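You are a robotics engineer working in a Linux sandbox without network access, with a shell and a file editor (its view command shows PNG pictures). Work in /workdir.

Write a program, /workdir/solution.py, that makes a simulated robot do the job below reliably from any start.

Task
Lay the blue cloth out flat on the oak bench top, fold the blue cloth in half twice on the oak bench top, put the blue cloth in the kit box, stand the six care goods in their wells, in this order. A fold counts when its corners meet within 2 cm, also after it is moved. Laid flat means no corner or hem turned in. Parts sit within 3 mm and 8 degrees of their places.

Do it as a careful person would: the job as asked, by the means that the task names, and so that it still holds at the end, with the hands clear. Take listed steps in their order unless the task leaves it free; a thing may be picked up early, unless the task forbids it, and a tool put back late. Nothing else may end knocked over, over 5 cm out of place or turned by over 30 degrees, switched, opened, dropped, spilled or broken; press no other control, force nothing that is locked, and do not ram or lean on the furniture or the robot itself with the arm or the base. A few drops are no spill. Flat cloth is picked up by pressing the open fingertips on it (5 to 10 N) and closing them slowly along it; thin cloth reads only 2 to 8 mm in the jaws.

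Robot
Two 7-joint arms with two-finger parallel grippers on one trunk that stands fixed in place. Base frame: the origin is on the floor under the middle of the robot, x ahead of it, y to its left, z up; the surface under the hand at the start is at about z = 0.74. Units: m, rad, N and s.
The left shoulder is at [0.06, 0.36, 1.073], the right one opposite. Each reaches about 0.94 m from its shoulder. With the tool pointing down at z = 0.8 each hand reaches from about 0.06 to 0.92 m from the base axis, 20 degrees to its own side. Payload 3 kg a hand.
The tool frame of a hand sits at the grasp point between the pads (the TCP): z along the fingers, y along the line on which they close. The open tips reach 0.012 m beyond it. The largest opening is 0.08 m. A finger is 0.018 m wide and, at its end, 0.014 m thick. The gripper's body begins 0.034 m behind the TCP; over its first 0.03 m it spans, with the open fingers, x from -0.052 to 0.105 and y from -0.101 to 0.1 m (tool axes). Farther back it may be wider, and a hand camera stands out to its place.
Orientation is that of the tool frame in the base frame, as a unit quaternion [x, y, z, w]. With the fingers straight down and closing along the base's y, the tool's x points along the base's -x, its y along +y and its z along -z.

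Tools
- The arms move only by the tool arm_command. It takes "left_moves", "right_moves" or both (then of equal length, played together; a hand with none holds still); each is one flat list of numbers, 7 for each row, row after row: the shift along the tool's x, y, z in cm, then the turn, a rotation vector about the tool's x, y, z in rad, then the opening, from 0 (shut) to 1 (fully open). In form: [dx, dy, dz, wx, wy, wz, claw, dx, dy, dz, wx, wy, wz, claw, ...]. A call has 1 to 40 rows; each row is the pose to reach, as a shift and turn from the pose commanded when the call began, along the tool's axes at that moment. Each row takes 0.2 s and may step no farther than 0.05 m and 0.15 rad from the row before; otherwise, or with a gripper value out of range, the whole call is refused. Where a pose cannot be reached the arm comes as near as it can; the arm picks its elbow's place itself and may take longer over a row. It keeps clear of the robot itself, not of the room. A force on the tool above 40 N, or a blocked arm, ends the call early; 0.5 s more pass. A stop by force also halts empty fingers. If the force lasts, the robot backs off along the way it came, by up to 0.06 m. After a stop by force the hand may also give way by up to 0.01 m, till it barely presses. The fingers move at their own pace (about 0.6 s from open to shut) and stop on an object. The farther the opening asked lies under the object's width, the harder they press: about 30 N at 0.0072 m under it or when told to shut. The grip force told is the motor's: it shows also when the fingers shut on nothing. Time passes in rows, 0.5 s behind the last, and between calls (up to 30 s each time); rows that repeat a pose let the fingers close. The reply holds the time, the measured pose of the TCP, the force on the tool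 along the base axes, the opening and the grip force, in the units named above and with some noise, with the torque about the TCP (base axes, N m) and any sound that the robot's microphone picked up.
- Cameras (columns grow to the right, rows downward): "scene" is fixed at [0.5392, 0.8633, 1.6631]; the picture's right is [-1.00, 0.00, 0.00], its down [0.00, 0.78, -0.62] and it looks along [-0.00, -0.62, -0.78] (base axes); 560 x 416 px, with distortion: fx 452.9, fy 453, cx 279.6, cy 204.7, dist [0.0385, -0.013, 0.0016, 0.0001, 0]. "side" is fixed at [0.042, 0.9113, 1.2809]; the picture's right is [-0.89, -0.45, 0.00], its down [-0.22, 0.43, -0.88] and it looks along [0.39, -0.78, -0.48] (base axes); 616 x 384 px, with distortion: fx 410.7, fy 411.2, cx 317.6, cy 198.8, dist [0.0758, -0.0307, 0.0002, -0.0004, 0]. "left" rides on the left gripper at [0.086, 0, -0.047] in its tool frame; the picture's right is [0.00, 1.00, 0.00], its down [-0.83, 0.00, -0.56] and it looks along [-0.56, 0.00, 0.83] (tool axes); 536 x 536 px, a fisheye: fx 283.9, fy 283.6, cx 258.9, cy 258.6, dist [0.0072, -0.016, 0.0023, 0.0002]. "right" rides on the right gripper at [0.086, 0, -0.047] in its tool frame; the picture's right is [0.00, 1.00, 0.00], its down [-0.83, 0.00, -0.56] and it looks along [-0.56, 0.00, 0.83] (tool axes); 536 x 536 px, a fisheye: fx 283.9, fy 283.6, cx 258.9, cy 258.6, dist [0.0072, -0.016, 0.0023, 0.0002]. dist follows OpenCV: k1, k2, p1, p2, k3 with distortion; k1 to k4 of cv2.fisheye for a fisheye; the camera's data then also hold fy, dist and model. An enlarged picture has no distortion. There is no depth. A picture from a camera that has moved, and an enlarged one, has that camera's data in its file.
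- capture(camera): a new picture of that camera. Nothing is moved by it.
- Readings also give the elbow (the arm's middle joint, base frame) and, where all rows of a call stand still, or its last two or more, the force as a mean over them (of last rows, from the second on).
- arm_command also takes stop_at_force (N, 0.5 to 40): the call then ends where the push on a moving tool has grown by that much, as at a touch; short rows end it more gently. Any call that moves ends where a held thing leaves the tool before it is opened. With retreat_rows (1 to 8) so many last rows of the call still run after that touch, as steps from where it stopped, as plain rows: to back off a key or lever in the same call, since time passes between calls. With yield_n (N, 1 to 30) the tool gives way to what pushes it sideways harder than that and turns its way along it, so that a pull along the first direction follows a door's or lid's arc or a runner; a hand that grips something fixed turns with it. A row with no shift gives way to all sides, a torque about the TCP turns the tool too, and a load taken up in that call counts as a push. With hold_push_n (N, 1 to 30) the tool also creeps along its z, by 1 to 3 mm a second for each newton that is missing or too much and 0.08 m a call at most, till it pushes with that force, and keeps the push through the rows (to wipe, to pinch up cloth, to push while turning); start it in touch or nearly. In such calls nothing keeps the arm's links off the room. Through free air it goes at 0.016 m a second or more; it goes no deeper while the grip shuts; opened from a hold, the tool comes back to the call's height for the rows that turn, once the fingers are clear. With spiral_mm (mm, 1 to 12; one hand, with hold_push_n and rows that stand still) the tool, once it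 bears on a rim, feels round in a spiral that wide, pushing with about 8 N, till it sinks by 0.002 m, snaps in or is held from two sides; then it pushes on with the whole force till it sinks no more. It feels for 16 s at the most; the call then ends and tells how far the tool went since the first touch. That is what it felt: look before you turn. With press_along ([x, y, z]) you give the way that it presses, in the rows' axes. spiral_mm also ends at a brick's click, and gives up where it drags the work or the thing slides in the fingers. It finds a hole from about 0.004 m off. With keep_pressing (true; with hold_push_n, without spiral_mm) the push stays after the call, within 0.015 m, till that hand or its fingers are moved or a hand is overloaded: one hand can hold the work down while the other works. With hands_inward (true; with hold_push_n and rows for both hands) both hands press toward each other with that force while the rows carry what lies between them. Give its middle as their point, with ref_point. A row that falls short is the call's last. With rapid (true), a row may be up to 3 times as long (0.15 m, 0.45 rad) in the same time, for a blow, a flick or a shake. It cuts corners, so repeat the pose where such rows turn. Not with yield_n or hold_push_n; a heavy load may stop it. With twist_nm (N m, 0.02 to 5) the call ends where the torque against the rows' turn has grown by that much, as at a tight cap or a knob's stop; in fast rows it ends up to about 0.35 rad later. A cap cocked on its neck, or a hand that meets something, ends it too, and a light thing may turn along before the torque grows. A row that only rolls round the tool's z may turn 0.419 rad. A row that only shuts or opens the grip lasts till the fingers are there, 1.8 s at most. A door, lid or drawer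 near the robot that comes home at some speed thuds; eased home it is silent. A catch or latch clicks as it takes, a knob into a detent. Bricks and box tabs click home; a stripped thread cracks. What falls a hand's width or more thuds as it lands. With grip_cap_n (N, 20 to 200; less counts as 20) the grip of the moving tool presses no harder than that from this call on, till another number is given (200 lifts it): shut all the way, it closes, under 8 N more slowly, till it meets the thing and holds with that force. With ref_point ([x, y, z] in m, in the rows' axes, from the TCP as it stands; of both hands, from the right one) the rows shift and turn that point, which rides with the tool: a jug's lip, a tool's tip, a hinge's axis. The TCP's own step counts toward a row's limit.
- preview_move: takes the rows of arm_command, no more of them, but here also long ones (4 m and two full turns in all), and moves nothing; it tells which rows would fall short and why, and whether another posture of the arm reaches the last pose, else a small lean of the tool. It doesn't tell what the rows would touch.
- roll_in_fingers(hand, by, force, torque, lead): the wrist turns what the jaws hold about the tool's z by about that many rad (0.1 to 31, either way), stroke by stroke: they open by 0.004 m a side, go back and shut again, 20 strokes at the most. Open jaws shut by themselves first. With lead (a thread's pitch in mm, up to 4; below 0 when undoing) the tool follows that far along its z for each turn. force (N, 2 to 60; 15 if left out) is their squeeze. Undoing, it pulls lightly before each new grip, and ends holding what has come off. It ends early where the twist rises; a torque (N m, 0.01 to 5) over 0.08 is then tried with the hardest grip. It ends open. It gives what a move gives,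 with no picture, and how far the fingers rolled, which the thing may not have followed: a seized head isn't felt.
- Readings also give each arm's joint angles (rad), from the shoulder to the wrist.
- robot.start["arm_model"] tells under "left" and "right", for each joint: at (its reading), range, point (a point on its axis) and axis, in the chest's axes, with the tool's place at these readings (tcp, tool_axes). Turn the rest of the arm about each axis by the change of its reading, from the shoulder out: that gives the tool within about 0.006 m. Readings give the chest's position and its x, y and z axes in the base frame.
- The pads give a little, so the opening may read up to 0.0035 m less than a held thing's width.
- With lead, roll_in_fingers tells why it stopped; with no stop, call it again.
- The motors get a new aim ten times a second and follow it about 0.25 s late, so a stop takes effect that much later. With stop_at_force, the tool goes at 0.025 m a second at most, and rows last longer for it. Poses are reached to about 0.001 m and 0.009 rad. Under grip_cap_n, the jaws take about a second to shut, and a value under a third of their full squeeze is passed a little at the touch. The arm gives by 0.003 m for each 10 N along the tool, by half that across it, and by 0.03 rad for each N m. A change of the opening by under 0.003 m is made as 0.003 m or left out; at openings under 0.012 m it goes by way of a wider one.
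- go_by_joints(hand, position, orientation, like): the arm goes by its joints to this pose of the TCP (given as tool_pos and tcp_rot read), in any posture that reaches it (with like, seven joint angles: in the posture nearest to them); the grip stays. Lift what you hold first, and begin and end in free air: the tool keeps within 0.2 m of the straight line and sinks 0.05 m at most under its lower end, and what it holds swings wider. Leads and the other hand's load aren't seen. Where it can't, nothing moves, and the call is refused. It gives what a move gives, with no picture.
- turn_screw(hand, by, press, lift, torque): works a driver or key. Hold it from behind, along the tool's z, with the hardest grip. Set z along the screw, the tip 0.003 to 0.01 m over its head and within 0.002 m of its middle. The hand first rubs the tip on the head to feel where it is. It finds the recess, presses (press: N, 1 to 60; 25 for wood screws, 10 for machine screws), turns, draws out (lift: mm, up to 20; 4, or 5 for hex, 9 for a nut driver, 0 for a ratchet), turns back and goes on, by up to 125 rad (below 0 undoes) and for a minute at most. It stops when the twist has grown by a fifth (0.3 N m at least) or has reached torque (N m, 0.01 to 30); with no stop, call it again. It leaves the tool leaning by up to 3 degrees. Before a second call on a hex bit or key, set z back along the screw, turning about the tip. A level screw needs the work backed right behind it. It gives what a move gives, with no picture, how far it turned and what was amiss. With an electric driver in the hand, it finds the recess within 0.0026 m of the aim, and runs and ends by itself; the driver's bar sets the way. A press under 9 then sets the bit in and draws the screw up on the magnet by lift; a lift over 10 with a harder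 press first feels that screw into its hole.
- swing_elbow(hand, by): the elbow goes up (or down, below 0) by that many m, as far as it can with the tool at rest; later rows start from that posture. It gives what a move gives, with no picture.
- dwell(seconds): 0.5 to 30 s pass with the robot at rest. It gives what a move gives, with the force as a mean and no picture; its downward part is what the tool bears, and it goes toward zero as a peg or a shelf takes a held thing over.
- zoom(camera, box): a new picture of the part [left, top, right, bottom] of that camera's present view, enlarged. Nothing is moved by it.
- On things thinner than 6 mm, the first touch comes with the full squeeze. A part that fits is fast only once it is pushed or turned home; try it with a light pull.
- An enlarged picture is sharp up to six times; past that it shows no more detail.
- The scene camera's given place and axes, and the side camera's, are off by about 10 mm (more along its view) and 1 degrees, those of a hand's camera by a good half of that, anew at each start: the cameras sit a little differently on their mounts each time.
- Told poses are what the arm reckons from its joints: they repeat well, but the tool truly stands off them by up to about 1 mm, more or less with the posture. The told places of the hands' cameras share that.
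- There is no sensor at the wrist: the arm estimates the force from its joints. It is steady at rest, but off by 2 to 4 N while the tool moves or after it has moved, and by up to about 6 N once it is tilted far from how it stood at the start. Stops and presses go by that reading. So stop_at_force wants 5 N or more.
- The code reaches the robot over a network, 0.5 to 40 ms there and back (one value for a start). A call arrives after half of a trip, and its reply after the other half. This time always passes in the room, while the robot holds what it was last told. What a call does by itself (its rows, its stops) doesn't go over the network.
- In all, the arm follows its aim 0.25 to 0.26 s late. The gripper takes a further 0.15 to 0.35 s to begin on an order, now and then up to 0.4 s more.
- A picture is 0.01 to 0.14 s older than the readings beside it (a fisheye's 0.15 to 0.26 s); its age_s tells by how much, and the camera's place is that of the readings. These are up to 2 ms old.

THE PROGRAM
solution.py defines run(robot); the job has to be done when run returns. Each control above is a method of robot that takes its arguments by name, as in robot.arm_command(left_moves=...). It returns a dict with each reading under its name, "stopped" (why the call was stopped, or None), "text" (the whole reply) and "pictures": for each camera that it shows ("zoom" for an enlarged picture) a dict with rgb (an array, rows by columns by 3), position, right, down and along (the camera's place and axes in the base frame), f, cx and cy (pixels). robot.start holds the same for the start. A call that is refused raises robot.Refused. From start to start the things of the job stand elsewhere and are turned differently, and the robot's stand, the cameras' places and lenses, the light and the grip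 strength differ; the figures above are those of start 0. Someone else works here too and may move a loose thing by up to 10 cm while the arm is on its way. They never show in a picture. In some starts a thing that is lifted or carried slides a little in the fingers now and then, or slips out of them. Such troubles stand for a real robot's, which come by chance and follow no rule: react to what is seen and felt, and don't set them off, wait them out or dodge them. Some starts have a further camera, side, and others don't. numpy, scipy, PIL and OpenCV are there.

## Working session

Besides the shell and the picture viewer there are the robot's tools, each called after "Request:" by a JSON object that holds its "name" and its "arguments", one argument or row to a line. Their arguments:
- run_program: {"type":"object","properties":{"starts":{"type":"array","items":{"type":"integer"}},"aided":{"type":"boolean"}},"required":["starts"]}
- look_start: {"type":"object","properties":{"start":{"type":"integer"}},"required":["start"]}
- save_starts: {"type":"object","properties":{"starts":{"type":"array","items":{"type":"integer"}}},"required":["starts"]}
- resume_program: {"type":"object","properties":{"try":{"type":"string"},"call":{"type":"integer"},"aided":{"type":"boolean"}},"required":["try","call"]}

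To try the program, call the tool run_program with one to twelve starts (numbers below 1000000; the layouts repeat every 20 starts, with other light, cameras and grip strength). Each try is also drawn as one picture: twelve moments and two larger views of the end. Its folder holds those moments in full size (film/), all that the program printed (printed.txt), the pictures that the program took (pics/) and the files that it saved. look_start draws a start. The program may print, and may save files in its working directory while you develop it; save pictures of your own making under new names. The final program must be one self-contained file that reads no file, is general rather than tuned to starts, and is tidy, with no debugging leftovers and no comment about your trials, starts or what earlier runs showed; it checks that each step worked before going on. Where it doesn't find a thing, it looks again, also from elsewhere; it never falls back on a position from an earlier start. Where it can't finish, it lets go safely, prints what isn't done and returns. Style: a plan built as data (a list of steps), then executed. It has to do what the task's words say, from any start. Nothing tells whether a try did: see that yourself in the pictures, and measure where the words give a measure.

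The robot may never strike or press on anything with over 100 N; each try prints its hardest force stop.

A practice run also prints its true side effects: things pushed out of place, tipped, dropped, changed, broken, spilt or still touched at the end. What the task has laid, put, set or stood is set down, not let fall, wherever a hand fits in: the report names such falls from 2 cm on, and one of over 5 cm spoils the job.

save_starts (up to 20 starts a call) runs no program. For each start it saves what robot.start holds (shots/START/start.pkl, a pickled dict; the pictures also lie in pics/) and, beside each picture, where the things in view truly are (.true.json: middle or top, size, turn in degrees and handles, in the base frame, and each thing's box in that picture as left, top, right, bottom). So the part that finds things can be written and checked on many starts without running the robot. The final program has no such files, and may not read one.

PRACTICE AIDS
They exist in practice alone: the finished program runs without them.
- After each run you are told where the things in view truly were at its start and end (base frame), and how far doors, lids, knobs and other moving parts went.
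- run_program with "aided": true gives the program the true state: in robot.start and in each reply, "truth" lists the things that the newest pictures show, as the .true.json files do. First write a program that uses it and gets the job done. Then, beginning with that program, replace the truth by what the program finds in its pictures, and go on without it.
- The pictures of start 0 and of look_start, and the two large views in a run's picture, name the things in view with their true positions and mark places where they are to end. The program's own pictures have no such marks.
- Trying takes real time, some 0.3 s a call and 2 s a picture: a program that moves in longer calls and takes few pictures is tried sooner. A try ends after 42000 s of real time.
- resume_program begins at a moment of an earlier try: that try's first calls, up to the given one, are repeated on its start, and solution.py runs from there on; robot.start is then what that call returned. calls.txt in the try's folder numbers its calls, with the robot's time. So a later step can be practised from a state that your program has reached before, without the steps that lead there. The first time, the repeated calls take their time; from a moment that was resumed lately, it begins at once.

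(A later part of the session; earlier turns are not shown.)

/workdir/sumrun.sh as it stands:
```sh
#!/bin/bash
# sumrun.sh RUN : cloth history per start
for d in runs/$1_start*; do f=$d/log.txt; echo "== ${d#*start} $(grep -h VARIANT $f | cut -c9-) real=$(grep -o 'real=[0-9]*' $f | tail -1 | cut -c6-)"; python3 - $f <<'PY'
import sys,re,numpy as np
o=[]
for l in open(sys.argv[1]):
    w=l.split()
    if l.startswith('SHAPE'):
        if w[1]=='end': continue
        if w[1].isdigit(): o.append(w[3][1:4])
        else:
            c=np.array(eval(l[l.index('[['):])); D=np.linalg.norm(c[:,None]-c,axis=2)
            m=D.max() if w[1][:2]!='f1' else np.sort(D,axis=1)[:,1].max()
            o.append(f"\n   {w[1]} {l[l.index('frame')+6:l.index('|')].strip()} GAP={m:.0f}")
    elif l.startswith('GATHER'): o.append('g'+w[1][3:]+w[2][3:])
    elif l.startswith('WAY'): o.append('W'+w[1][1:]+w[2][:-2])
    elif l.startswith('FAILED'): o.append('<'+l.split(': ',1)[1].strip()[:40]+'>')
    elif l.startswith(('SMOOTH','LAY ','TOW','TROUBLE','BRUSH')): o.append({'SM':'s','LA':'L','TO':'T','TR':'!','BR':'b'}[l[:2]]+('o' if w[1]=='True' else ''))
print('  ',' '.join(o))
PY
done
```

```bash
cd /workdir; ./sumrun.sh 120 | cut -c1-330
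```

```text
== 181 limit=50,loop=1 real=3006
   .25 L .58 L .72 b .75 b .75 b .75 Lo .77 b .77 b .78 L ! .71 L .83 b .89 L .85 b .89 b .92 Lo .77 b .82 L .97 s .00 s .00 W1 
   f1 [146 292] miss 6 GAP=17 
   f2 [146 148] miss 10 GAP=21 
   sm [147 147] miss 11 GAP=19 
   f3 [148 148] miss 10 GAP=20 
   box [148 153] miss 15 GAP=22 .25 T .24 L .32 L .87 b .91 b .90 Lo .74 b .73 b .74 L .96 s .96 s .97 W1 
   f1 [144 296] miss 11 GAP=16 
   f2 [149 152] miss 11 GAP=24 
   sm [148 152] miss 10 GAP=23 
   f3 [146 153] miss 11 GAP=23 
   box [151 158] miss 25 GAP=30 <the cloth has not stayed folded> .25 T .42 L .47 L .49 L .53 L .68 L .91 b .94 Lo .74 L .97 b .97 s .98
== 182 limit=50,loop=1 real=3148
   .24 L ! .24 L .50 L .56 L .87 b .90 s .97 s .97 s .97 W-1 
   f1 [144 291] miss 5 GAP=8 
   f2 [145 146] miss 11 GAP=14 
   sm [146 147] miss 11 GAP=12 
   f3 [145 148] miss 8 GAP=12 
   box [147 148] miss 24 GAP=12 <the cloth has not stayed folded> .23 T .25 L .35 L .44 L .77 L .82 L .84 L .92 s .90 s .90 s .89 b .89 Lo .75 b .79 b .8 L .95 s .96 s .96 s .97 W-1 
   f1 [144 292] miss 6 GAP=5 
   f2 [145 147] miss 9 GAP=11 
   sm [144 148] miss 8 GAP=8 
   f3 [144 149] miss 9 GAP=9 
   box [147 148] miss 22 GAP=6 <the cloth has not stayed folded> .23 T .34 L .3 L .32 L ! .31 L .36 To .25 L .31 L .58
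== 183 limit=50,loop=1 real=3198
   .23 T .27 L .56 L .92 b .95 s .96 s .95 s .97 s .97 W1 
   f1 [144 288] miss 6 GAP=18 
   f2 [144 145] miss 6 GAP=18 
   sm [145 145] miss 5 GAP=13 
   f3 [145 146] miss 5 GAP=15 
   box [143 151] miss 11 GAP=18 .25 T .37 L .36 L .70 L .85 b .84 b .75 L .82 b .90 b .87 b .77 Lo .8 b .8 b .72 L .79 L .96 s .96 s .97 s .98 W-1 
   f1 [143 292] miss 6 GAP=8 
   f2 [146 146] miss 7 GAP=30 
   sm [145 147] miss 6 GAP=20 
   f3 [146 146] miss 9 GAP=20 
   box [145 146] miss 14 GAP=22 .22 T .33 L .45 L .69 L .69 L .91 L .91 b .93 L .93 b .95 s .96 s .96 W-1 
   f1 [143 292] miss 6 GAP=18 
   f2 [144 145] miss 6 GAP=23 
   sm [145 146] miss 6 GAP=15 
   f3 [144 146] miss 6 GAP=15 
   box [144 144] miss 19 GAP=20
== 184 limit=50,loop=1 real=3036
   .30 L .53 L .74 b .79 b .79 L .87 b .90 L .87 b .89 Lo .76 b .74 L .95 b .97 L .97 b .97 Lo .83 b .88 b .88 L .93 b .93 s .99 s .99 s .99 s .99 W1 
   f1 [145 291] miss 8 GAP=24 
   f2 [145 149] miss 7 GAP=21 
   sm [145 149] miss 8 GAP=11 
   f3 [144 146] miss 10 GAP=12 
   box [140 141] miss 21 GAP=18 .22 T .31 L .43 L ! .40 L .59 L .88 b .92 b .93 L .92 s .86 s .93 s .84 L ! .82 Lo .72 L .97 s .97 s .98 W1 
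   f1 [146 292] miss 6 GAP=8 
   f2 [146 149] miss 7 GAP=16 
   sm [145 150] miss 7 GAP=14 
   f3 [146 152] miss 9 GAP=16 
   box [142 146] miss 14 GAP=14 .22 T .26 L .74
== 185 limit=50,loop=1 real=3014
   .30 L .41 L ! .43 L .47 L .42 L .43 To .23 L .22 L .25 L .36 L .59 L .93 b .94 Lo .76 b .81 L .85 Lo .76 b .81 L ! .71 L ! .23 L .23 L .25 L .35 To .28 L .29 L .49 L ! .44 L .68 L .73 b .77 L .85 b .87 b .88 Lo .73 b .83 L .92 b .93
== 186 limit=50,loop=1 real=3038
   .23 L .67 L .92 b .92 Lo .79 b .81 L .90 s .96 s .97 W-1 
   f1 [146 294] miss 7 GAP=11 
   f2 [146 147] miss 6 GAP=9 
   sm [146 147] miss 6 GAP=9 
   f3 [147 148] miss 6 GAP=9 
   box [144 153] miss 14 GAP=15 .25 T .33 L .29 L .42 L .75 L .91 b .93 L .93 b .94 Lo .78 b .81 b .86 L .95 s .98 s .98 W-1 
   f1 [143 295] miss 9 GAP=18 
   f2 [145 149] miss 9 GAP=26 
   sm [143 148] miss 9 GAP=20 
   f3 [143 150] miss 8 GAP=20 
   box [149 150] miss 10 GAP=18 .24 T .34 L .39 L .31 L .42 L .44 L .55 L .83 b .84 b .85 Lo .80 b .78 L .92
== 187 limit=50,loop=1 real=3012
   .29 L .44 L .74 L ! .70 L .90 b .93 b .93 L .95 b .95 s .95 L .94 b .96 s .95 Lo .76 b .81 b .82 L .97 s .97 s .98 W-1 
   f1 [146 294] miss 4 GAP=10 
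   f2 [147 150] miss 9 GAP=12 
   sm [148 151] miss 9 GAP=12 
   f3 [148 153] miss 10 GAP=13 
   box [146 152] miss 10 GAP=14 .24 T .38 L .48 L .53 L .48 L .50 L .75 L ! .42 L .42 L .76 L .79 L .81 b .86 L .82 L .83 Lo .73 b .77 L .92 s .93 b .94 L .89 s .89 b .89 Lo .78 L .92
== 188 limit=50,loop=1 real=3031
   .29 L .77 L .95 s .97 s .98 s .98 W-1 
   f1 [144 295] miss 8 GAP=10 
   f2 [145 147] miss 6 GAP=14 
   sm [146 146] miss 5 GAP=13 
   f3 [146 146] miss 5 GAP=12 
   box [146 147] miss 10 GAP=18 .24 T .31 L .49 L .78 L .97 s .97 s .98 W-1 
   f1 [144 296] miss 10 GAP=7 
   f2 [145 149] miss 10 GAP=16 
   sm [147 149] miss 11 GAP=15 
   f3 [146 147] miss 9 GAP=15 
   box [148 150] miss 26 GAP=12 <the cloth has not stayed folded> .23 T .25 L ! .24 L .34 L .48 L .75 L .84 b .85 b .84 L .83 L .94 s .88 s .92 s .88 s .92 Lo .77 b .78 L .85 b .87 Lo .80 b ! .80 L .93 b ! .93 Lo .77
== 189 limit=50,loop=1 real=3091
   .3 L .46 L .76 L ! .75 L .90 s .96 b .96 s .97 W-1 
   f1 [144 292] miss 6 GAP=44 
   f2 [145 147] miss 5 GAP=41 
   sm [145 147] miss 6 GAP=33 
   f3 [146 148] miss 5 GAP=33 
   box [147 151] miss 19 GAP=38 .22 T .35 L .56 L ! .53 L .44 L .53 L .36 To .43 L .46 L .89 b .92 Lo .74 L .93 s .92 b .94 b .94 Lo .81 b .85 L .93 s .95 s .96 s .96 s .96 Lo .69 b .68 L .87 L .93 s .96 s .96 W1 
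   f1 [144 290] miss 5 GAP=11 
   f2 [147 147] miss 6 GAP=25 
   sm [145 147] miss 6 GAP=9 
   f3 [147 148] miss 6 GAP=9 
   box [142 147] miss 21 GAP=17 .23 T .29 L .42
== 190 limit=50,loop=1 real=3013
   .27 L .43 L .83 b .84 L .93 b .93 s .95 s .96 s .96 W1 
   f1 [143 292] miss 7 GAP=18 
   f2 [146 146] miss 5 GAP=15 
   sm [145 146] miss 5 GAP=11 
   f3 [145 148] miss 5 GAP=11 
   box [144 150] miss 12 GAP=13 .23 T .38 L ! ! ! ! ! ! .34 L ! .33 L .38 L .59 L .73 b .76 L .86 L .82 L .89 b .92 Lo .74 b .77 L ! .70 b .77 L .90 L ! .84 b .90 L .91 b .92 Lo .74 b .80 b .81 L .95 s .97 s .97 W1 
   f1 [144 292] miss 7 GAP=15 
   f2 [146 148] miss 6 GAP=19 
   sm [146 147] miss 6 GAP=14 
   f3 [146 147] miss 6 GAP=12 
   box [148 149] miss 19 GAP=16 .23 T .42
== 193 limit=50,loop=1 real=3061
   .27 L .58 L .93 s .86 b .88 b ! .88 Lo .68 b .75 L .49 L .88 b .89 b .92 Lo .78 b .75 b .75 L .92 s .68 L .92 s .94 s .96 s .96 s .96 W-1 
   f1 [144 289] miss 7 GAP=15 
   f2 [144 145] miss 6 GAP=12 
   sm [144 146] miss 5 GAP=11 
   f3 [144 147] miss 7 GAP=10 
   box [143 144] miss 17 GAP=12 .20 T .32 L .32 L .52 L .78 L ! .35 L .48 L .83 L .86 b .90 b .80 Lo .78 b .84 L .95 s .97 s .97 s .97 s .97 W1 
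   f1 [145 294] miss 7 GAP=13 
   f2 [144 146] miss 7 GAP=8 
   sm [144 147] miss 6 GAP=8 
   f3 [146 147] miss 5 GAP=8 
   box [146 148] miss 11 GAP=17
== 195 limit=50,loop=1 real=3340
   .25 T .23 L .86 b .86 L .96 s .01 s .01 W1 
   f1 [147 293] miss 4 GAP=8 
   f2 [145 149] miss 6 GAP=16 
   sm [146 149] miss 6 GAP=13 
   f3 [145 148] miss 6 GAP=14 
   box [144 144] miss 16 GAP=13 <the cloth is not inside the box> .23 T .25 L .39 L .69 b .83 b .85 Lo .72 b .74 L .96 s .97 s .98 W-1 
   f1 [146 294] miss 6 GAP=10 
   f2 [148 150] miss 9 GAP=15 
   sm [148 150] miss 9 GAP=14 
   f3 [148 150] miss 7 GAP=14 
   box [145 148] miss 20 GAP=22 .22 T .41 L .41 L .52 L .44 L .81 L .93 s .99 s .99 W1 
   f1 [145 294] miss 4 GAP=6 
   f2 [144 147] miss 5 GAP=9 
   sm [144 147] miss 5 GAP=8 
   f3 [146 146] miss 3 GAP=9 
   box [146 149] miss 15 GAP=20 .23 T .39 L .56 L .98 s .98 s .98 W1 
   f1 [145 293] miss 8 GAP=16 
   f2 [147 149] miss 10 GAP=19 
   sm [147 148] miss 10 GAP=17 
   f3 [147 149] miss 11 GAP=18 
   box [ 79 128] miss 29 GAP=66 <the cloth is not inside the box> .09
```

```bash
cd /workdir; python3 t68.py 120 | grep -v ' sm \| f3 '; grep -c swing_elbow runs/120_*/log.txt | tr '\n' ' '
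```

```text
120_start181 1 f2   21 [9, -9, 0]      [-5, 7, 0]      [9, 4, 16]     
120_start181 1 box  22 [7, -2, 2]      [-3, 14, 2]     [13, 9, 15]    
120_start181 1 f2   24 [3, -3, 0]      [-13, 12, 10]   [-3, -2, 8]    
120_start181 1 box  30 [8, 1, 1]       [-8, 24, 11]    [6, 12, 10]    
120_start182 -1 f2   14 [2, -2, 0]      [-10, -1, 0]    [0, 1, 10]     
120_start182 -1 box  12 [0, 1, 0]       [-8, -1, 1]     [2, 0, 7]      
120_start182 -1 f2   11 [0, -2, 1]      [-6, -5, 3]     [-4, 0, 10]    
120_start182 -1 box   6 [1, 2, 1]       [-3, -1, 2]     [-1, 4, 4]     
120_start183 1 f2   18 [-3, -2, 0]     [-4, -1, 1]     [0, 2, 17]     
120_start183 1 box  18 [-3, 2, 2]      [1, 8, 3]       [5, 11, 14]    
120_start183 -1 f2   30 [2, -3, 0]      [-5, -2, 11]    [20, 13, 18]   
120_start183 -1 box  22 [3, 1, 1]       [-3, 3, 10]     [11, 7, 18]    
120_start183 -1 f2   23 [0, -2, 3]      [-5, 3, 5]      [3, 7, 22]     
120_start183 -1 box  20 [0, 1, 2]       [0, 7, 4]       [5, 13, 15]    
120_start184 1 f2   21 [-2, -4, 0]     [2, -1, 1]      [3, -3, 20]    
120_start184 1 box  17 [-1, 1, 1]      [4, 8, 2]       [7, 10, 12]    
120_start184 1 f2   16 [-1, -4, 3]     [0, -8, 12]     [2, -8, 14]    
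120_start184 1 box  14 [-1, 1, 3]      [3, -2, 10]     [7, -2, 12]    
120_start186 -1 f2    9 [5, -1, 7]      [0, 2, 6]       [1, 3, 8]      
120_start186 -1 box  15 [5, 4, 7]       [3, 10, 5]      [7, 10, 9]     
120_start186 -1 f2   26 [-5, -5, 2]     [-4, -10, 1]    [17, -3, 15]   
120_start186 -1 box  17 [-1, 1, 3]      [0, -5, 2]      [3, -2, 17]    
120_start187 -1 f2   12 [0, -1, 2]      [-6, -10, 4]    [2, -9, 8]     
120_start187 -1 box  14 [1, 3, 3]       [-1, -6, 4]     [10, -6, 8]    
120_start188 -1 f2   14 [1, -2, 2]      [-4, 0, 4]      [5, 4, 12]     
120_start188 -1 box  18 [2, 1, 3]       [4, 2, 3]       [14, 6, 9]     
120_start188 -1 f2   16 [-5, -4, 4]     [-9, -8, 10]    [-6, 0, 12]    
120_start188 -1 box  12 [-3, 0, 2]      [-6, -4, 4]     [1, 5, 9]      
120_start189 -1 f2   42 [0, -2, 0]      [-2, -3, 11]    [27, 27, 9]    
120_start189 -1 box  38 [3, 2, 1]       [1, 8, 9]       [25, 19, 22]   
120_start189 1 f2   25 [-4, -3, 3]     [0, -4, 5]      [10, 6, 22]    
120_start189 1 box  17 [-4, 4, 8]      [-1, 11, 6]     [2, 12, 12]    
120_start190 1 f2   15 [0, -4, 0]      [-2, -2, 0]     [-2, -2, 15]   
120_start190 1 box  13 [0, 1, 2]       [4, 4, 2]       [8, 5, 9]      
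120_start190 1 f2   19 [0, -5, 8]      [-6, -3, 7]     [-3, 0, 19]    
120_start190 1 box  16 [0, -2, 8]      [-2, 4, 5]      [1, 7, 14]     
120_start193 -1 f2   12 [-3, 0, 1]      [-3, -4, 8]     [-3, 8, 8]     
120_start193 -1 box  12 [-2, 3, 0]      [3, 3, 5]       [6, 9, 5]      
120_start193 1 f2    8 [4, 0, 4]       [-4, -1, 6]     [-1, 4, 7]     
120_start193 1 box  17 [3, 7, 5]       [-4, 10, 6]     [-1, 16, 6]    
120_start195 1 f2   16 [-5, -6, 1]     [-5, -9, 6]     [0, -6, 15]    
120_start195 1 box  13 [-2, 0, 3]      [0, 3, 4]       [6, 5, 10]     
120_start195 -1 f2   15 [0, -5, 4]      [4, -13, 6]     [6, -7, 10]    
120_start195 -1 box  22 [3, 0, 5]       [8, -3, 5]      [20, -1, 9]    
120_start195 1 f2    9 [2, -2, 0]      [-2, 2, 6]      [4, 4, 6]      
120_start195 1 box  20 [7, 1, 1]       [6, 8, 6]       [16, 11, 5]    
120_start195 1 f2   19 [-6, -8, 2]     [-7, -11, 3]    [0, 3, 14]     
120_start195 1 box  66 [-18, -17, 0]   [6, 22, -1]     [-12, 46, 20]  
f2 [[-0.0, -3.0, 2.0], [-4.0, -3.0, 5.0], [4.0, 2.0, 13.0]] [[3.0, 2.0, 2.0], [4.0, 6.0, 4.0], [8.0, 7.0, 5.0]]
sm [[-1.0, 2.0, 1.0], [-0.0, 4.0, 4.0], [0.0, 0.0, 10.0]] [[4.0, 3.0, 1.0], [6.0, 5.0, 3.0], [5.0, 5.0, 4.0]]
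f3 [[-0.0, -3.0, 1.0], [-4.0, -4.0, 4.0], [1.0, -1.0, 11.0]] [[3.0, 2.0, 2.0], [4.0, 5.0, 3.0], [5.0, 6.0, 4.0]]
box [[1.0, 1.0, 3.0], [-0.0, 5.0, 5.0], [8.0, 7.0, 11.0]] [[3.0, 2.0, 2.0], [4.0, 7.0, 3.0], [6.0, 6.0, 4.0]]
runs/120_start181/log.txt:1 runs/120_start182/log.txt:0 runs/120_start183/log.txt:0 runs/120_start184/log.txt:0 runs/120_start185/log.txt:0 runs/120_start186/log.txt:0 runs/120_start187/log.txt:0 runs/120_start188/log.txt:0 runs/120_start189/log.txt:0 runs/120_start190/log.txt:1 runs/120_start193/log.txt:0 runs/120_start195/log.txt:1 
```

```bash
cd /workdir && ls src && wc -l src/*.py && cat build.sh
```

```text
a_core.py
b_bench.py
c_find.py
d_shape.py
e_room.py
f_goods.py
g_cloth.py
h_plan.py
   426 src/a_core.py
    63 src/b_bench.py
   220 src/c_find.py
   130 src/d_shape.py
   200 src/e_room.py
   331 src/f_goods.py
   584 src/g_cloth.py
    62 src/h_plan.py
  2016 total
#!/bin/sh
cd /workdir; F=""; for n in "$@"; do F="$F dev/$n.py"; done; cat src/[a-y]*.py dev/hooks.py $F > solution.py; python3 lint.py
```

```bash
cd /workdir && cat src/g_cloth.py
```

```text
# ---------------------------------------------------------------- handling the cloth

# heights of the fingertips over the bench: short of the cloth, just clear of one layer, bearing on it
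HOVER, SKIM, PRESS = 0.006, 0.0032, 0.001
PINCH_GAP = 0.044
DRAG_GAP = 0.07
SWINGS = (0, -0.4, 0.4, -0.8, 0.8)
STILL = np.zeros(2)

# where a hand comes down: the heading of the ridge that it would pinch up, its opening, and how far it then slides
Spot = namedtuple("Spot", "xy ridge gap sweep", defaults=(PINCH_GAP, STILL))


class Cloth:
    """Looks at the cloth, pinches it and lets it go."""

    def __init__(self, arms, room):
        self.arms, self.room = arms, room
        self.shape = None
        self.shunned = []           # hands and places at which a pinch has just failed

    def outline_in(self, view, warmest=-0.02, grain=0.001):
        room = self.room
        low, high = room.edges[[0, 2]] + 0.003, room.edges[[1, 3]] - 0.003
        plan = view.plan(low, high, BENCH_Z + 0.002, grain)
        blue = ((warmth(plan) < warmest) & (plan[..., 1] > (0.96 - 2 * warmest) * plan[..., 0])).astype(np.uint8)
        box = room.bay + turned([(-0.11, -0.11), (-0.11, 0.11), (0.22, 0.11), (0.22, -0.11)], room.box_heading())
        in_box = cv2.fillConvexPoly(np.zeros_like(blue), np.int32((box - low)[:, ::-1] / grain), 1)
        blue &= (in_box == 0) | (plan[..., 1] > 1.28 * plan[..., 0] + 3)
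        found = outlines(cv2.morphologyEx(blue, cv2.MORPH_OPEN, np.ones((3, 3))), low, grain)
        outline, area = max(found, key=lambda f: f[1], default=(None, 0.0))
        return Shape(outline) if area > 0.004 else None

    def aside(self, hand):
        """Where a hand waits while the other one works on the cloth."""
        return Pose(0.58, self.room.work[1] + 0.44 * SIDE[hand], 0.96, -SIDE[hand] * np.pi / 2)

    def see(self, around=None):
        """Finds the cloth's outline from above; looks from elsewhere if it is not under the camera."""
        work = self.room.work
        if around is None:
            around = work if self.shape else work + [0, 0.15]
        for shift in ((0, 0), (0, 0.25), (0, -0.25), (0.15, 0.1), (-0.1, 0.1)):
            above = {h: view_pose(h, around - [0, 0.02 * SIDE[h]], -SIDE[h] * np.pi / 2, 0.38, 0.45) for h in HANDS}
            hand, other = sorted(HANDS, key=lambda h: norm(camera_place(above[h])[:2] - around) + 0.015 * SIDE[h])
            self.shape = self.outline_in(self.arms.look_from(hand, {other: self.aside(other), hand: above[hand]}))
            if self.shape and norm(self.shape.middle - around) < 0.13:
                return self.shape
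            around = self.shape.middle if self.shape else work + shift
        raise Trouble("the cloth is not to be seen")

    def curls(self):
        """The corners of the flat cloth, each with how far it sticks out when seen at a slant from across the cloth."""
        flat, found = self.shape, []
        self.arms.travel({h: camera_at(flat.centre + [0, 0.36 * SIDE[h]], -SIDE[h] * np.pi / 2, 0.2, 0.45) for h in HANDS},
                         within=0.06, rest=1)
        for hand in HANDS:
            view = self.arms.look(hand)
            seen = (self.outline_in(view, warmest) for warmest in (-0.02, 0.05, 0.11))      # sheen makes it pale
            slanted = next((shape for shape in seen if shape and 0.92 < shape.share < 1.3), flat)
            far = sorted(flat.frame, key=lambda corner: corner[1] * SIDE[hand])[:2]
            found += [(-slanted.tip_at(corner).short, corner) for corner in far]
        return found

    def pinch_poses(self, hand, spot, swings=(0,)):
        """Poses for a spot that are in reach and clear of everything, the plainest first, with their cost."""
        middle, options = middle_yaw(hand, spot.xy), []
        if any(h == hand and norm(spot.xy - place) < 0.01 for h, place in self.shunned):
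            return []
        cramped = 4 * max(0.42 - norm(spot.xy - SHOULDER[hand][:2]), 0.0)
        for flip, swing, pitch in product((0, np.pi), swings, (0, -0.15, 0.15, -0.3, 0.3, 0.45)):
            pose = over_bench(pitched(spot.xy, 0, wrap(spot.ridge + flip + swing, middle), pitch, spot.gap), HOVER)
            ends = {pose, shifted(pose, spot.sweep)}
            if all(in_reach(hand, p) and self.room.clearance(p) > 0.004 for p in ends):
                strain = 2.5 * max(wrist_strain(hand, p) for p in ends)
                wound = np.interp(abs(pose.yaw - middle), (0, 2.1, 2.65), (0, 0.06, 1.5))
                options.append((cramped + strain + wound + 0.5 * abs(swing) + abs(pitch), pose))
        return sorted(options)

    def pinch_one(self, hand, spots, swings):
        """The plainest pose for the first of these spots that has one."""
        for spot in spots:
            if options := self.pinch_poses(hand, spot, swings):
                return {hand: options[0][1]}
        raise Trouble(f"the {hand} hand cannot reach the cloth")

    def pinch_pair(self, spots, swings=(0,), turn=0.0):
        """The cost of poses for both hands that leave room between the arms, and the poses (None if there are none)."""
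        options = [[(cost, pose, arm_balls(hand, pose)) for cost, pose in self.pinch_poses(hand, spot, swings)
                    if abs(pose.yaw + turn - middle_yaw(hand, self.room.work + [0, 0.12 * SIDE[hand]])) < 2.3]
                   for hand, spot in zip(HANDS, spots)]
        for left, right in sorted(product(*options), key=lambda pair: pair[0][0] + pair[1][0]):
            if room_between(left[2], right[2]) > 0.032:
                return left[0] + right[0], dict(left=left[1], right=right[1])
        return np.inf, None

    def come_down(self, poses, level=PRESS):
        """Brings the fingertips down to this level, two hands from outside; an idle hand steps aside."""
        if not poses:
            raise Trouble("the hands cannot both reach the cloth")
        arms = self.arms
        self.shunned += [(h, xy_of(p)) for h, p in poses.items()]
        ways = {h: arms.route(h, self.aside(h)) for h in HANDS}
        for hand, pose in poses.items():
            outside, above = (within_reach(hand, shifted(pose, by, 0.09)) for by in (apart(poses, hand), (0, 0)))
            ways[hand] = arms.route(hand, outside._replace(z=CLEAR_Z)) + [above, over_bench(pose, 0.018)]
        arms.go(ways)
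        self.settle(poses, np.linspace(level + 0.006, level, 5))

    def settle(self, poses, levels):
        """Lowers the fingertips level by level: a press that begins in free air, or fast, would bounce."""
        self.arms.move({h: [over_bench(p, level) for level in levels] for h, p in poses.items()})

    def rub(self, slides, gap, rows, force, lead=2, rest=2):
        """Presses on the cloth while each hand slides that far and its fingers go to this gap."""
        poses = {h: self.arms.pose(h) for h in slides}
        ways = {h: [shifted(p, slides[h] * k)._replace(gap=p.gap + (gap - p.gap) * k) for k in np.linspace(0, 1, rows)]
                for h, p in poses.items()}
        if self.arms.move(ways, lead=lead, rest=rest, hold_push_n=force):
            self.arms.set_gap(slides, gap, rest=rest)

    def pinch(self, poses, drifts=None):
        """Presses the open fingertips on the cloth and shuts them slowly, drifting so that no hem is strained."""
        self.come_down(poses)
        self.rub(drifts or dict.fromkeys(poses, STILL), 0.0, 9, 7, rest=6)
        self.lift(poses, 0.03)
        self.check_hold(poses)

    def drag(self, hand, xy, yaw, places, turn):
        """Presses with open fingers, so firmly that all plies come along, and slides them through these places."""
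        self.come_down({hand: over_bench(Pose(*xy, 0, yaw, gap=DRAG_GAP), HOVER)}, PRESS + 0.002)
        pressing = self.arms.pose(hand)
        way = [pressing._replace(x=x, y=y, yaw=pressing.yaw + turn) for x, y in places]
        if self.arms.move({hand: way}, step=0.02, lead=4, rest=2, hold_push_n=10):
            self.arms.go({hand: [p._replace(z=self.arms.pose(hand).z) for p in way[-1:]]}, step=0.02, lead=2, hold_push_n=8)
        self.ease_off([hand], 0.004)

    def lift(self, hands, height, **options):
        self.arms.move({h: [shifted(self.arms.pose(h), (0, 0), height)] for h in hands}, **options)

    def check_hold(self, hands):
        if min(map(self.arms.gap, hands)) < 0.0007:
            raise Trouble("the cloth is not in the fingers")
        self.shunned = []

    def press_and_slide(self, slides, gap):
        """Irons the cloth under the hands while they slide and their fingers open; then takes them off it."""
        self.settle({h: self.arms.pose(h) for h in slides}, (SKIM, 0.002, PRESS))
        self.rub(slides, gap, 6, 6)
        self.ease_off(slides, 0.0035)

    def ease_off(self, hands, height):
        """Takes the push away slowly, or the cloth would snap back."""
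        self.lift(hands, height, step=height / 6)
        self.rise(hands)

    def rise(self, hands):
        poses = {h: self.arms.pose(h) for h in hands}
        self.arms.go({h: [within_reach(h, shifted(p, by, dz)) for by, dz in (((0, 0), 0.07), (apart(poses, h), 0.10))]
                      for h, p in poses.items()}, step=0.025)
        self.shunned = []

    def carry(self, poses, stations, width=None):
        """The ways of one hand, or of two as a pair, through stations (middle, height over the bench, turn so far)."""
        ways = {hand: [] for hand in poses}
        for (middle, height, turn), (hand, pose) in product(stations, poses.items()):
            offset = xy_of(pose) - middle_of(poses)
            xy = middle + turned(offset * width / 2 / norm(offset) if width else offset, turn)
            moved = Pose(*xy, BENCH_Z + height, pose.yaw + turn, *turned(pose[4:6], turn), 0.0)
            ways[hand].append(within_reach(hand, eased(hand, moved)))
        return ways

    def let_go(self):
        """Lowers the cloth if it hangs from a hand, opens the fingers and takes the hands away."""
        arms = self.arms
        holding = [h for h in HANDS if arms.asked_gap[h] == 0 and arms.gap(h) > 0.0007]
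        if holding:
            arms.move({h: [within_reach(h, arms.pose(h)._replace(z=min(arms.pose(h).z, BENCH_Z + 0.05)))] for h in holding})
            arms.set_gap(holding, 0.04)
        arms.part_hands()
        for hand in filter(arms.has_strayed, HANDS):
            arms.by_joints(hand, arms.pose(hand))


def over_bench(pose, level):
    """The pose at the height that leaves its fingertips this far over the bench."""
    lean = norm(np.array(pose[4:6]))
    return pose._replace(z=BENCH_Z + level + TIP * np.cos(lean) + 0.009 * np.sin(lean))


def middle_of(poses):
    return np.mean([xy_of(pose) for pose in poses.values()], axis=0)


def apart(poses, hand):
    """A step away from the other hand, if there is one: the longer, the closer they are."""
    offset = xy_of(poses[hand]) - middle_of(poses)
    return (len(poses) - 1) * np.clip(0.15 - norm(offset), 0.02, 0.09) * unit(heading(offset))


# ---------------------------------------------------------------- spreading the cloth

GIVE_UP = 3000                  # s on the robot's clock, after which the cloth is not laid out anew
FARTHEST = 0.85                 # x at which the hands can still hang it up
FLAT = 0.006                    # how much a hem of the flat cloth may be short


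class Spreader:
    """Works on the cloth until it lies flat."""

    def __init__(self, cloth):
        self.cloth, self.arms, self.room = cloth, cloth.arms, cloth.room
        self.begin()

    def begin(self):
        self.held = []              # the places at which the cloth was last let go
        self.over = False           # whether it was turned over then, which leaves the held hem turned in
        self.ironed = []            # the directions in which it was ironed since
        self.skimmed = []           # the turned-in tips that were skimmed since
        self.largest = 0.0          # the share of its area that has shown at best
        self.stalls = 0             # how often in a row that has not grown
        self.heaps = 0              # how often in a row the cloth has been far from open

    def spread(self):
        self.begin()
        while self.arms.clock() < GIVE_UP:
            try:
                shape = self.cloth.see()
                if len(self.ironed) >= 2 and shape.is_flat(FLAT + 0.001 * len(self.ironed)):
                    return
                if ends := self.next_stroke(shape):
                    self.stroke(ends)
                else:
                    self.rehang(shape)
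            except MISHAPS as trouble:
                print("while spreading the cloth:", trouble)
                self.cloth.let_go()
        raise Trouble("the cloth does not lie flat")

    def next_stroke(self, shape):
        """The two opposite tips to stroke next, or None if stroking will not help."""
        def may_yield(tip):
            return tip.short > BLUNT and all(tip.short < old.short - 0.004 or norm(tip.xy - old.xy) > 0.07
                                             for old in self.skimmed)

        def urge(ends):
            across = ends[0].xy - ends[1].xy
            times = sum(abs(across @ way) > 0.25 for way in self.ironed)
            return (times == 0) - norm(across) - 0.008 * times

        if not shape.lies_open() or norm(shape.middle - self.room.work) > 0.085:
            return None
        diagonals = [shape.tips()[first::2] for first in (0, 1)]
        if shape.flaps():
            return next((ends for ends in diagonals if any(map(may_yield, ends))), None)
        if shape.is_nearly_square() and norm(shape.sides[0]) > CLOTH_SIDE - 0.012 and not self.over and len(self.ironed) < 4:
            return max(diagonals, key=urge)
        return None

    def stroke(self, ends):
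        """Skims two opposite tips outward. If neither is turned in, it irons them and draws their diagonal straight."""
        cloth = self.cloth
        flaps = [tip for tip in ends if tip.short > BLUNT]
        tips = dict(zip(HANDS, sorted(ends, key=lambda tip: -tip.xy[1])))
        across = tips["left"].xy - tips["right"].xy
        outward = {h: SIDE[h] * across / norm(across) for h in HANDS}
        depth = {h: max(0.055, 2 * tip.short + 0.022) for h, tip in tips.items()}
        self.skimmed += flaps
        self.ironed += [] if flaps else [outward["left"]]
        poses = cloth.pinch_pair([Spot(tips[h].xy - depth[h] * outward[h], heading(across), 0.0, (depth[h] + 0.025) * outward[h])
                                  for h in HANDS], SWINGS)[1]
        cloth.come_down(poses, SKIM)
        beyond = 0.012 if flaps else -0.014
        self.arms.move({h: [over_bench(shifted(p, (depth[h] + beyond) * outward[h]), SKIM)] for h, p in poses.items()},
                       step=0.008)
        if flaps:
            cloth.rise(poses)
        else:
            slack = np.clip(CLOTH_SIDE * np.sqrt(2) - 0.002 - norm(across), 0.002, 0.08)
            cloth.press_and_slide({h: slack / 2 * outward[h] for h in HANDS}, 0.0)
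< truncated lines 283-329 >
...spots, SWINGS, turn)
            best = max(best, (merit - 0.8 * cost - 0.25 * abs(turn), poses), key=lambda option: option[0])
        return best[1]

    def tow(self, shape, aloft):
        """Drags the cloth to the work square; from the box's side, or if it is there already, it goes through the air."""
        cloth, work = self.cloth, self.room.work
        way = work - shape.middle
        hand = "right" if way[1] > 0.12 else "left"
        aloft = aloft or hand == "right" or norm(way) < 0.05
        ahead = shape.points[np.argmax((shape.points - shape.middle) @ way
                                       - 3 * np.abs(cross(shape.points - shape.middle, way)))]
        xy = shape.middle + (0.6 if aloft or shape.share > 0.4 else 0.1) * (ahead - shape.middle)
        spots = chain([Spot(xy, heading(way), 0.05)], (Spot(xy, heading(way), 0.03) for xy in shape.places_near(xy)))
        poses = cloth.pinch_one(hand, spots, np.arange(-1.5, 1.6, 0.5))
        xy = xy_of(poses[hand])
        cloth.pinch(poses)
        if aloft:
            stations = [(xy, 0.30, 0), (work + [0.13, 0], 0.28, 0), (work - [0.11, 0], 0.03, 0)]
        else:
            stations = [(xy + way, 0.045, 0), (xy + way, 0.03, 0)]
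        self.arms.go(cloth.carry(poses, stations), within=0.04)
        self.arms.set_gap([hand], 0.05)

    def stretch_and_lay(self, shape, poses, over):
        """Hangs the cloth from both hands, draws it taut and lays it down behind them, the other way up if `over`."""
        arms, cloth = self.arms, self.cloth
        across = xy_of(poses["left"]) - xy_of(poses["right"])
        turn = wrap(np.pi / 2 - heading(across))
        way = np.array([np.sign(cross(across, shape.middle - middle_of(poses))) * (-1 if over else 1), 0])
        give = {h: SIDE[h] * PINCH_GAP / 2 * abs(cross(unit(p.yaw), across)) / norm(across) for h, p in poses.items()}
        cloth.pinch(poses, {h: -give[h] * across / norm(across) * (norm(across) > 0.2) for h in HANDS})
        middle, end = middle_of(poses), self.room.work + way * (CLOTH_SIDE / 2 - 0.03)
        start = np.minimum(end - 0.33 * way + [0, 0.02], FARTHEST)
        arms.go(cloth.carry(poses, [(middle + (start - middle) * k ** 2, 0.10 + 0.21 * k ** 0.5, turn * k)
                                    for k in np.linspace(0.1, 1, 5)], arms.span()), within=0.04)
        arms.move(cloth.carry(poses, [(start, 0.31, turn)], 0.35), step=0.005, stop_at_force=6)
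        width = arms.span() - 0.005
        end[1] += max(0.0, width - 0.245) * 0.7
        slope = ((0, 0.29), (0.35, 0.235), (0.92, 0.035), (1, 0.03 if over else TIP + HOVER))
        arms.go(cloth.carry(poses, [(start + (end - start) * k, height, turn) for k, height in slope], width), step=0.035)
        if over:
            arms.set_gap(HANDS, PINCH_GAP)
            cloth.rise(HANDS)
        else:
            cloth.press_and_slide({h: 0.015 * way + [0, give[h]] for h in HANDS}, PINCH_GAP)


def spot_at(vertex, deep):
    """Where to pinch a vertex of the outline. A deep pinch takes one layer."""
    inset = 0.055 if deep else np.clip(0.027 / np.tan(vertex.angle / 2), 0.02, 0.035)
    return Spot(vertex.xy + inset * unit(vertex.inward), vertex.inward)


# ---------------------------------------------------------------- folding the cloth and putting it away

HALF = CLOTH_SIDE / 2
HANG = 0.17                     # a fold this high over the bench leaves both halves hanging
TAUT = 0.241                    # between the hands that hold the first fold
OBLONG, PACK = 0.012, 0.0105    # how far the outline may be off after one fold, and after two
JUT = 0.021                     # of the oblong's end over the bench's edge; a longer end would droop and stay bent
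BY_FACES = 0.016                # from that edge to the hand that takes the end by its faces
SHORT_OF, WIDE_OF = 0.005, 0.004    # where that end is laid: the box's rim will push the upper plies back a little
OVER_PACK = 0.006               # height of fingertips that just clear four plies
# the end's way onto the other end: share of the distance, height, and lean of the fingers towards the fold
LIFTING = ((0.04, 0.03, -0.75), (0.25, 0.075, -0.3), (0.5, 0.09, 0.0), (0.8, 0.07, 0.3))
LANDING = ((0.97, 0.04, 0.42), (1.0, 0.023, 0.42))


class Folder:
    """Folds the flat cloth twice and draws it into the box."""

    def __init__(self, cloth):
        self.cloth, self.arms, self.room = cloth, cloth.arms, cloth.room
        self.closed = None          # the way that the first fold faces; later, the corner where both folds meet
        self.length = None          # of the oblong's open side

    def lower_side(self, line):
        """Which half of the flat cloth is to lie below: the one with the shorter hem, unless a curled corner would be tucked."""
        shape, curls = self.cloth.shape, self.cloth.curls()

        def risk(side):
            a, b = (corner.xy for corner in shape.corners if side * cross(corner.xy - shape.centre, line) > 0)
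            curl = max(height for height, xy in curls if side * cross(xy - shape.centre, line) > 0)
            return norm(a - b) + 3 * max(curl - 0.008, 0)

        return np.array([min((-1, 1), key=risk), 0])

    def fold_first(self):
        """Pinches the middle line near both hems, lifts until both halves hang, and lays them down, the fold leading."""
        arms, cloth, room = self.arms, self.cloth, self.room
        centre, lines = cloth.shape.middle_lines()
        line = max(lines, key=lambda line: abs(line[1]))
        line = line * np.sign(line[1]) * (1 - PINCH_GAP / norm(line))
        way = self.lower_side(line)
        centre = centre - 0.002 * way       # the half that lies below loses a little in the bend
        end = np.array([max(room.edges[0] + 0.085, 0.43), room.work[1]]) + 0.26 * np.maximum(way, 0)
        slope = [(end - before * way, height, np.pi / 2 - heading(line))
                 for before, height in ((0.26, HANG), (0.26, 0.15), (0.13, 0.105), (0.015, 0.03), (0.0, 0.021))]
        poses = cloth.pinch_pair([Spot(centre + SIDE[h] * line / 2, heading(line)) for h in HANDS])[1]
        cloth.pinch(poses)
        width = max(norm(line), TAUT)
        arms.go(cloth.carry(poses, [(centre, HANG, 0), slope[0]], width), step=0.025, rest=2)
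        cloth.check_hold(poses)
        arms.go(cloth.carry(poses, slope[1:], width), step=0.025)
        arms.set_gap(poses, 0.03)
        arms.go({h: [within_reach(h, shifted(arms.pose(h), 0.03 * way, 0.02))] for h in poses}, step=0.02)
        cloth.rise(poses)
        self.closed = way
        if not cloth.see(end - 0.07 * way).is_oblong(HALF, CLOTH_SIDE, OBLONG + self.leeway(), rounded=0.016):
            raise Trouble("the halves do not lie on each other")
        self.length = norm(np.subtract(*self.open_corners()))

    def open_corners(self):
        """The ends of the oblong's open side, the right one first."""
        corners = sorted((corner.xy for corner in self.cloth.shape.corners), key=lambda xy: xy @ self.closed)
        return sorted(corners[:2], key=lambda xy: xy[1])

    def open_side(self):
        """The right end of the oblong's open side, the direction of that side, and the one from it to the fold."""
        foot, head = self.open_corners()
        along = unit(heading(head - foot))
        return foot, along, turned(along, -self.closed[0] * np.pi / 2)

    def lane(self):
        """The x nearest to the oblong's at which it can go to the bench's left edge and be taken there."""
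        room = self.room
        others = room.bystanders[room.bystanders[:, 1] > room.work[1] - 0.15, 0]

        def cost(x):
            outside = Pose(x - 0.035 * self.closed[0], room.edges[3] + BY_FACES + 0.03, BENCH_Z, lean_y=-1.15)
            return (abs(x - self.cloth.shape.centre[0]) + 20 * max(norm(wrist_of("left", outside)) - 0.68, 0)
                    + 20 * (0.17 - np.abs(others - x).min(initial=0.17)))

        return min(np.arange(max(room.edges[0] + 0.09, 0.42), 0.75, 0.01), key=cost)

    def slide_over_edge(self):
        """Slides the oblong until its left end juts out over the bench's edge."""
        arms, cloth, room = self.arms, self.cloth, self.room
        lane = self.lane()
        for _ in range(3):
            foot, along, across = self.open_side()
            xy = foot + (self.length - 0.045) * along + HALF / 2 * across
            goal = np.array([lane, room.edges[3] + JUT - 0.045])
            yaw = wrap(heading(along), middle_yaw("left", xy), np.pi)
            cloth.drag("left", xy, yaw, [(lane, (xy[1] + 2 * goal[1]) / 3), goal], np.pi / 2 - heading(along))
            view = arms.look_from("left", {"left": view_pose("left", goal - [0, 0.08], 0.0, 0.3, 0.45)})
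            room.measure_left_edge(view)
            cloth.shape = cloth.outline_in(view)
            if not cloth.shape or len(cloth.shape.vertices) < 4:
                raise Trouble("the oblong is not at the bench's edge")
            foot, along, _ = self.open_side()
            if abs(foot[1] + self.length - room.edges[3] - JUT) < 0.005 and abs(along[0]) < 0.1:
                return
        raise Trouble("the oblong's end does not jut out as it should")

    def fold_second(self):
        """Takes both plies of the jutting end by their faces and carries them over onto the other end."""
        arms, cloth, room = self.arms, self.cloth, self.room
        foot, along, across = self.open_side()
        foot = foot + 0.038 * across
        held = (room.edges[3] + BY_FACES - foot[1]) / along[1]
        landed = self.length - held + SHORT_OF

        def pose(distance, height, lean, gap):
            xy = foot + distance * along - WIDE_OF * (held - distance) / (held - landed) * across
            return Pose(*xy, BENCH_Z + height, heading(along) - np.pi / 2, *(lean * along), gap)

        def arc(stations):
            return [pose(held + (landed - held) * share, height, lean, 0.0) for share, height, lean in stations]

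        arms.go({"left": [pose(held + 0.03, 0.16, -0.5, FULL_GAP), pose(held + 0.035, 0.02, -1.15, FULL_GAP),
                          pose(held + 0.03, 0.002, -1.15, FULL_GAP), pose(held, 0.002, -1.15, FULL_GAP)]}, rest=1)
        arms.move({"left": [pose(held, 0.002, -1.15, gap) for gap in np.linspace(0.07, 0, 6)]}, rest=4)
        arms.go({"left": arc(LIFTING)}, step=0.022, rest=1)
        cloth.check_hold(["left"])
        foot = foot + self.hem_from(foot, along) * along
        arms.go({"left": arc(LANDING)}, step=0.022)
        arms.set_gap(["left"], 0.03, rest=2)
        arms.go({"left": [pose(landed - 0.03, 0.026, 0.42, 0.03), pose(landed - 0.05, 0.054, 0.42, 0.03)]}, step=0.015)
        cloth.rise(["left"])
        self.closed = across + along
        self.check_pack(foot + HALF / 2 * along, PACK + 0.004)

    def hem_from(self, xy, along):
        """How far the oblong's lying end has slid from this place while the other end was taken up."""
        shape = self.cloth.outline_in(self.arms.look("left"))
        offsets = shape.points - xy if shape else np.zeros((0, 2))
        slid = offsets[(np.abs(cross(offsets, along)) < 0.025) & (np.abs(offsets @ along) < 0.04)] @ along
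        return float(np.median(slid[slid < slid.min() + 0.012])) if len(slid) > 10 else 0.0

    def smooth_pack(self):
        """Skims the pack towards its open corner, which lays the top corner down."""
        cloth, centre, outward = self.cloth, self.cloth.shape.centre, -self.closed_corner()
        poses = cloth.pinch_one("left", [Spot(centre + 0.03 * outward, heading(outward), 0.0, 0.085 * outward)], SWINGS)
        cloth.come_down(poses, OVER_PACK)
        self.arms.move({"left": [over_bench(shifted(poses["left"], 0.085 * outward), OVER_PACK)]}, step=0.008)
        cloth.rise(poses)
        self.check_pack(centre, PACK)

    def check_pack(self, around, within):
        if not self.cloth.see(around).is_oblong(HALF, HALF, within + self.leeway(), rounded=within + 0.006):
            raise Trouble("the quarters do not lie on each other")

    def leeway(self):
        """The checks ask for less once there is little time left to begin anew."""
        return np.interp(self.arms.clock(), (GIVE_UP - 900, GIVE_UP - 300), (0.0, 0.004))

    def closed_corner(self):
        """The direction of the pack's diagonal that ends where both folds meet."""
        shape = self.cloth.shape
        return max((unit(heading(corner - shape.centre)) for corner in shape.frame), key=lambda way: way @ self.closed)

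    def bring_to_box(self):
        """Slides the pack to the box's far left corner, turning it so that its closed corner faces that one."""
        room, centre = self.room, self.cloth.shape.centre
        room.look_at_box()
        goal = room.bay + turned((-0.27, 0.16), room.box_heading())
        goal = goal - [max(norm(goal - SHOULDER["left"][:2]) - 0.76, 0) * 1.25, 0]
        self.closed, before = unit(room.box_heading() - np.pi / 4), self.closed_corner()
        turn = wrap(heading(self.closed) - heading(before), -0.5)
        self.cloth.drag("left", centre, middle_yaw("left", (centre + goal) / 2) - turn / 2, [goal], turn)
        self.check_pack(goal, PACK + 0.002)

    def stow(self):
        """Pinches the pack's closed corner and draws the pack along the compartment's diagonal, over the rim into it."""
        arms, cloth, room = self.arms, self.cloth, self.room
        way, into = self.closed_corner(), unit(room.box_heading() - np.pi / 4)
        xy = cloth.shape.centre + way * (((cloth.shape.points - cloth.shape.centre) @ way).max() - 0.017)
        stations = [(room.bay + along * into, height, wrap(heading(into) - heading(way)))
                    for along, height in ((-0.15, 0.067), (-0.03, 0.067), (0.062, 0.034), (0.081, 0.028))]

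        def path(pose):
            """The hand's body is tipped at the end, to pass over the goods that stand beside the box."""
            over_rim, inside, *laying = cloth.carry({"right": pose}, stations)["right"]
            return [over_rim, inside] + [leant(p, turned(0.2 * into, -np.pi / 2)) for p in laying]

        options = [(cost - 50 * min(0.015, *map(room.goods_clearance, path(pose))), pose)
                   for cost, pose in cloth.pinch_poses("right", Spot(xy, heading(way), 0.06))]
        if not options:
            raise Trouble("the right hand cannot reach the pack")
        pose = min(options)[1]
        cloth.pinch({"right": pose})
        arms.go({"right": path(pose)}, step=0.02)
        arms.set_gap(["right"], 0.024)
        cloth.rise(["right"])
        room.look_at_box()
        self.check_stowed()

    def check_stowed(self, within=0.013):
        room = self.room
        shape = self.cloth.see(room.bay)
        if np.abs(turned(shape.points - room.bay, -room.box_heading())).max() > BAY_SIDE / 2 + 0.006:
            raise Trouble("the cloth is not inside the box")
        if not shape.is_oblong(HALF, HALF, within + self.leeway(), rounded=0.022):
            raise Trouble("the cloth has not stayed folded")
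```

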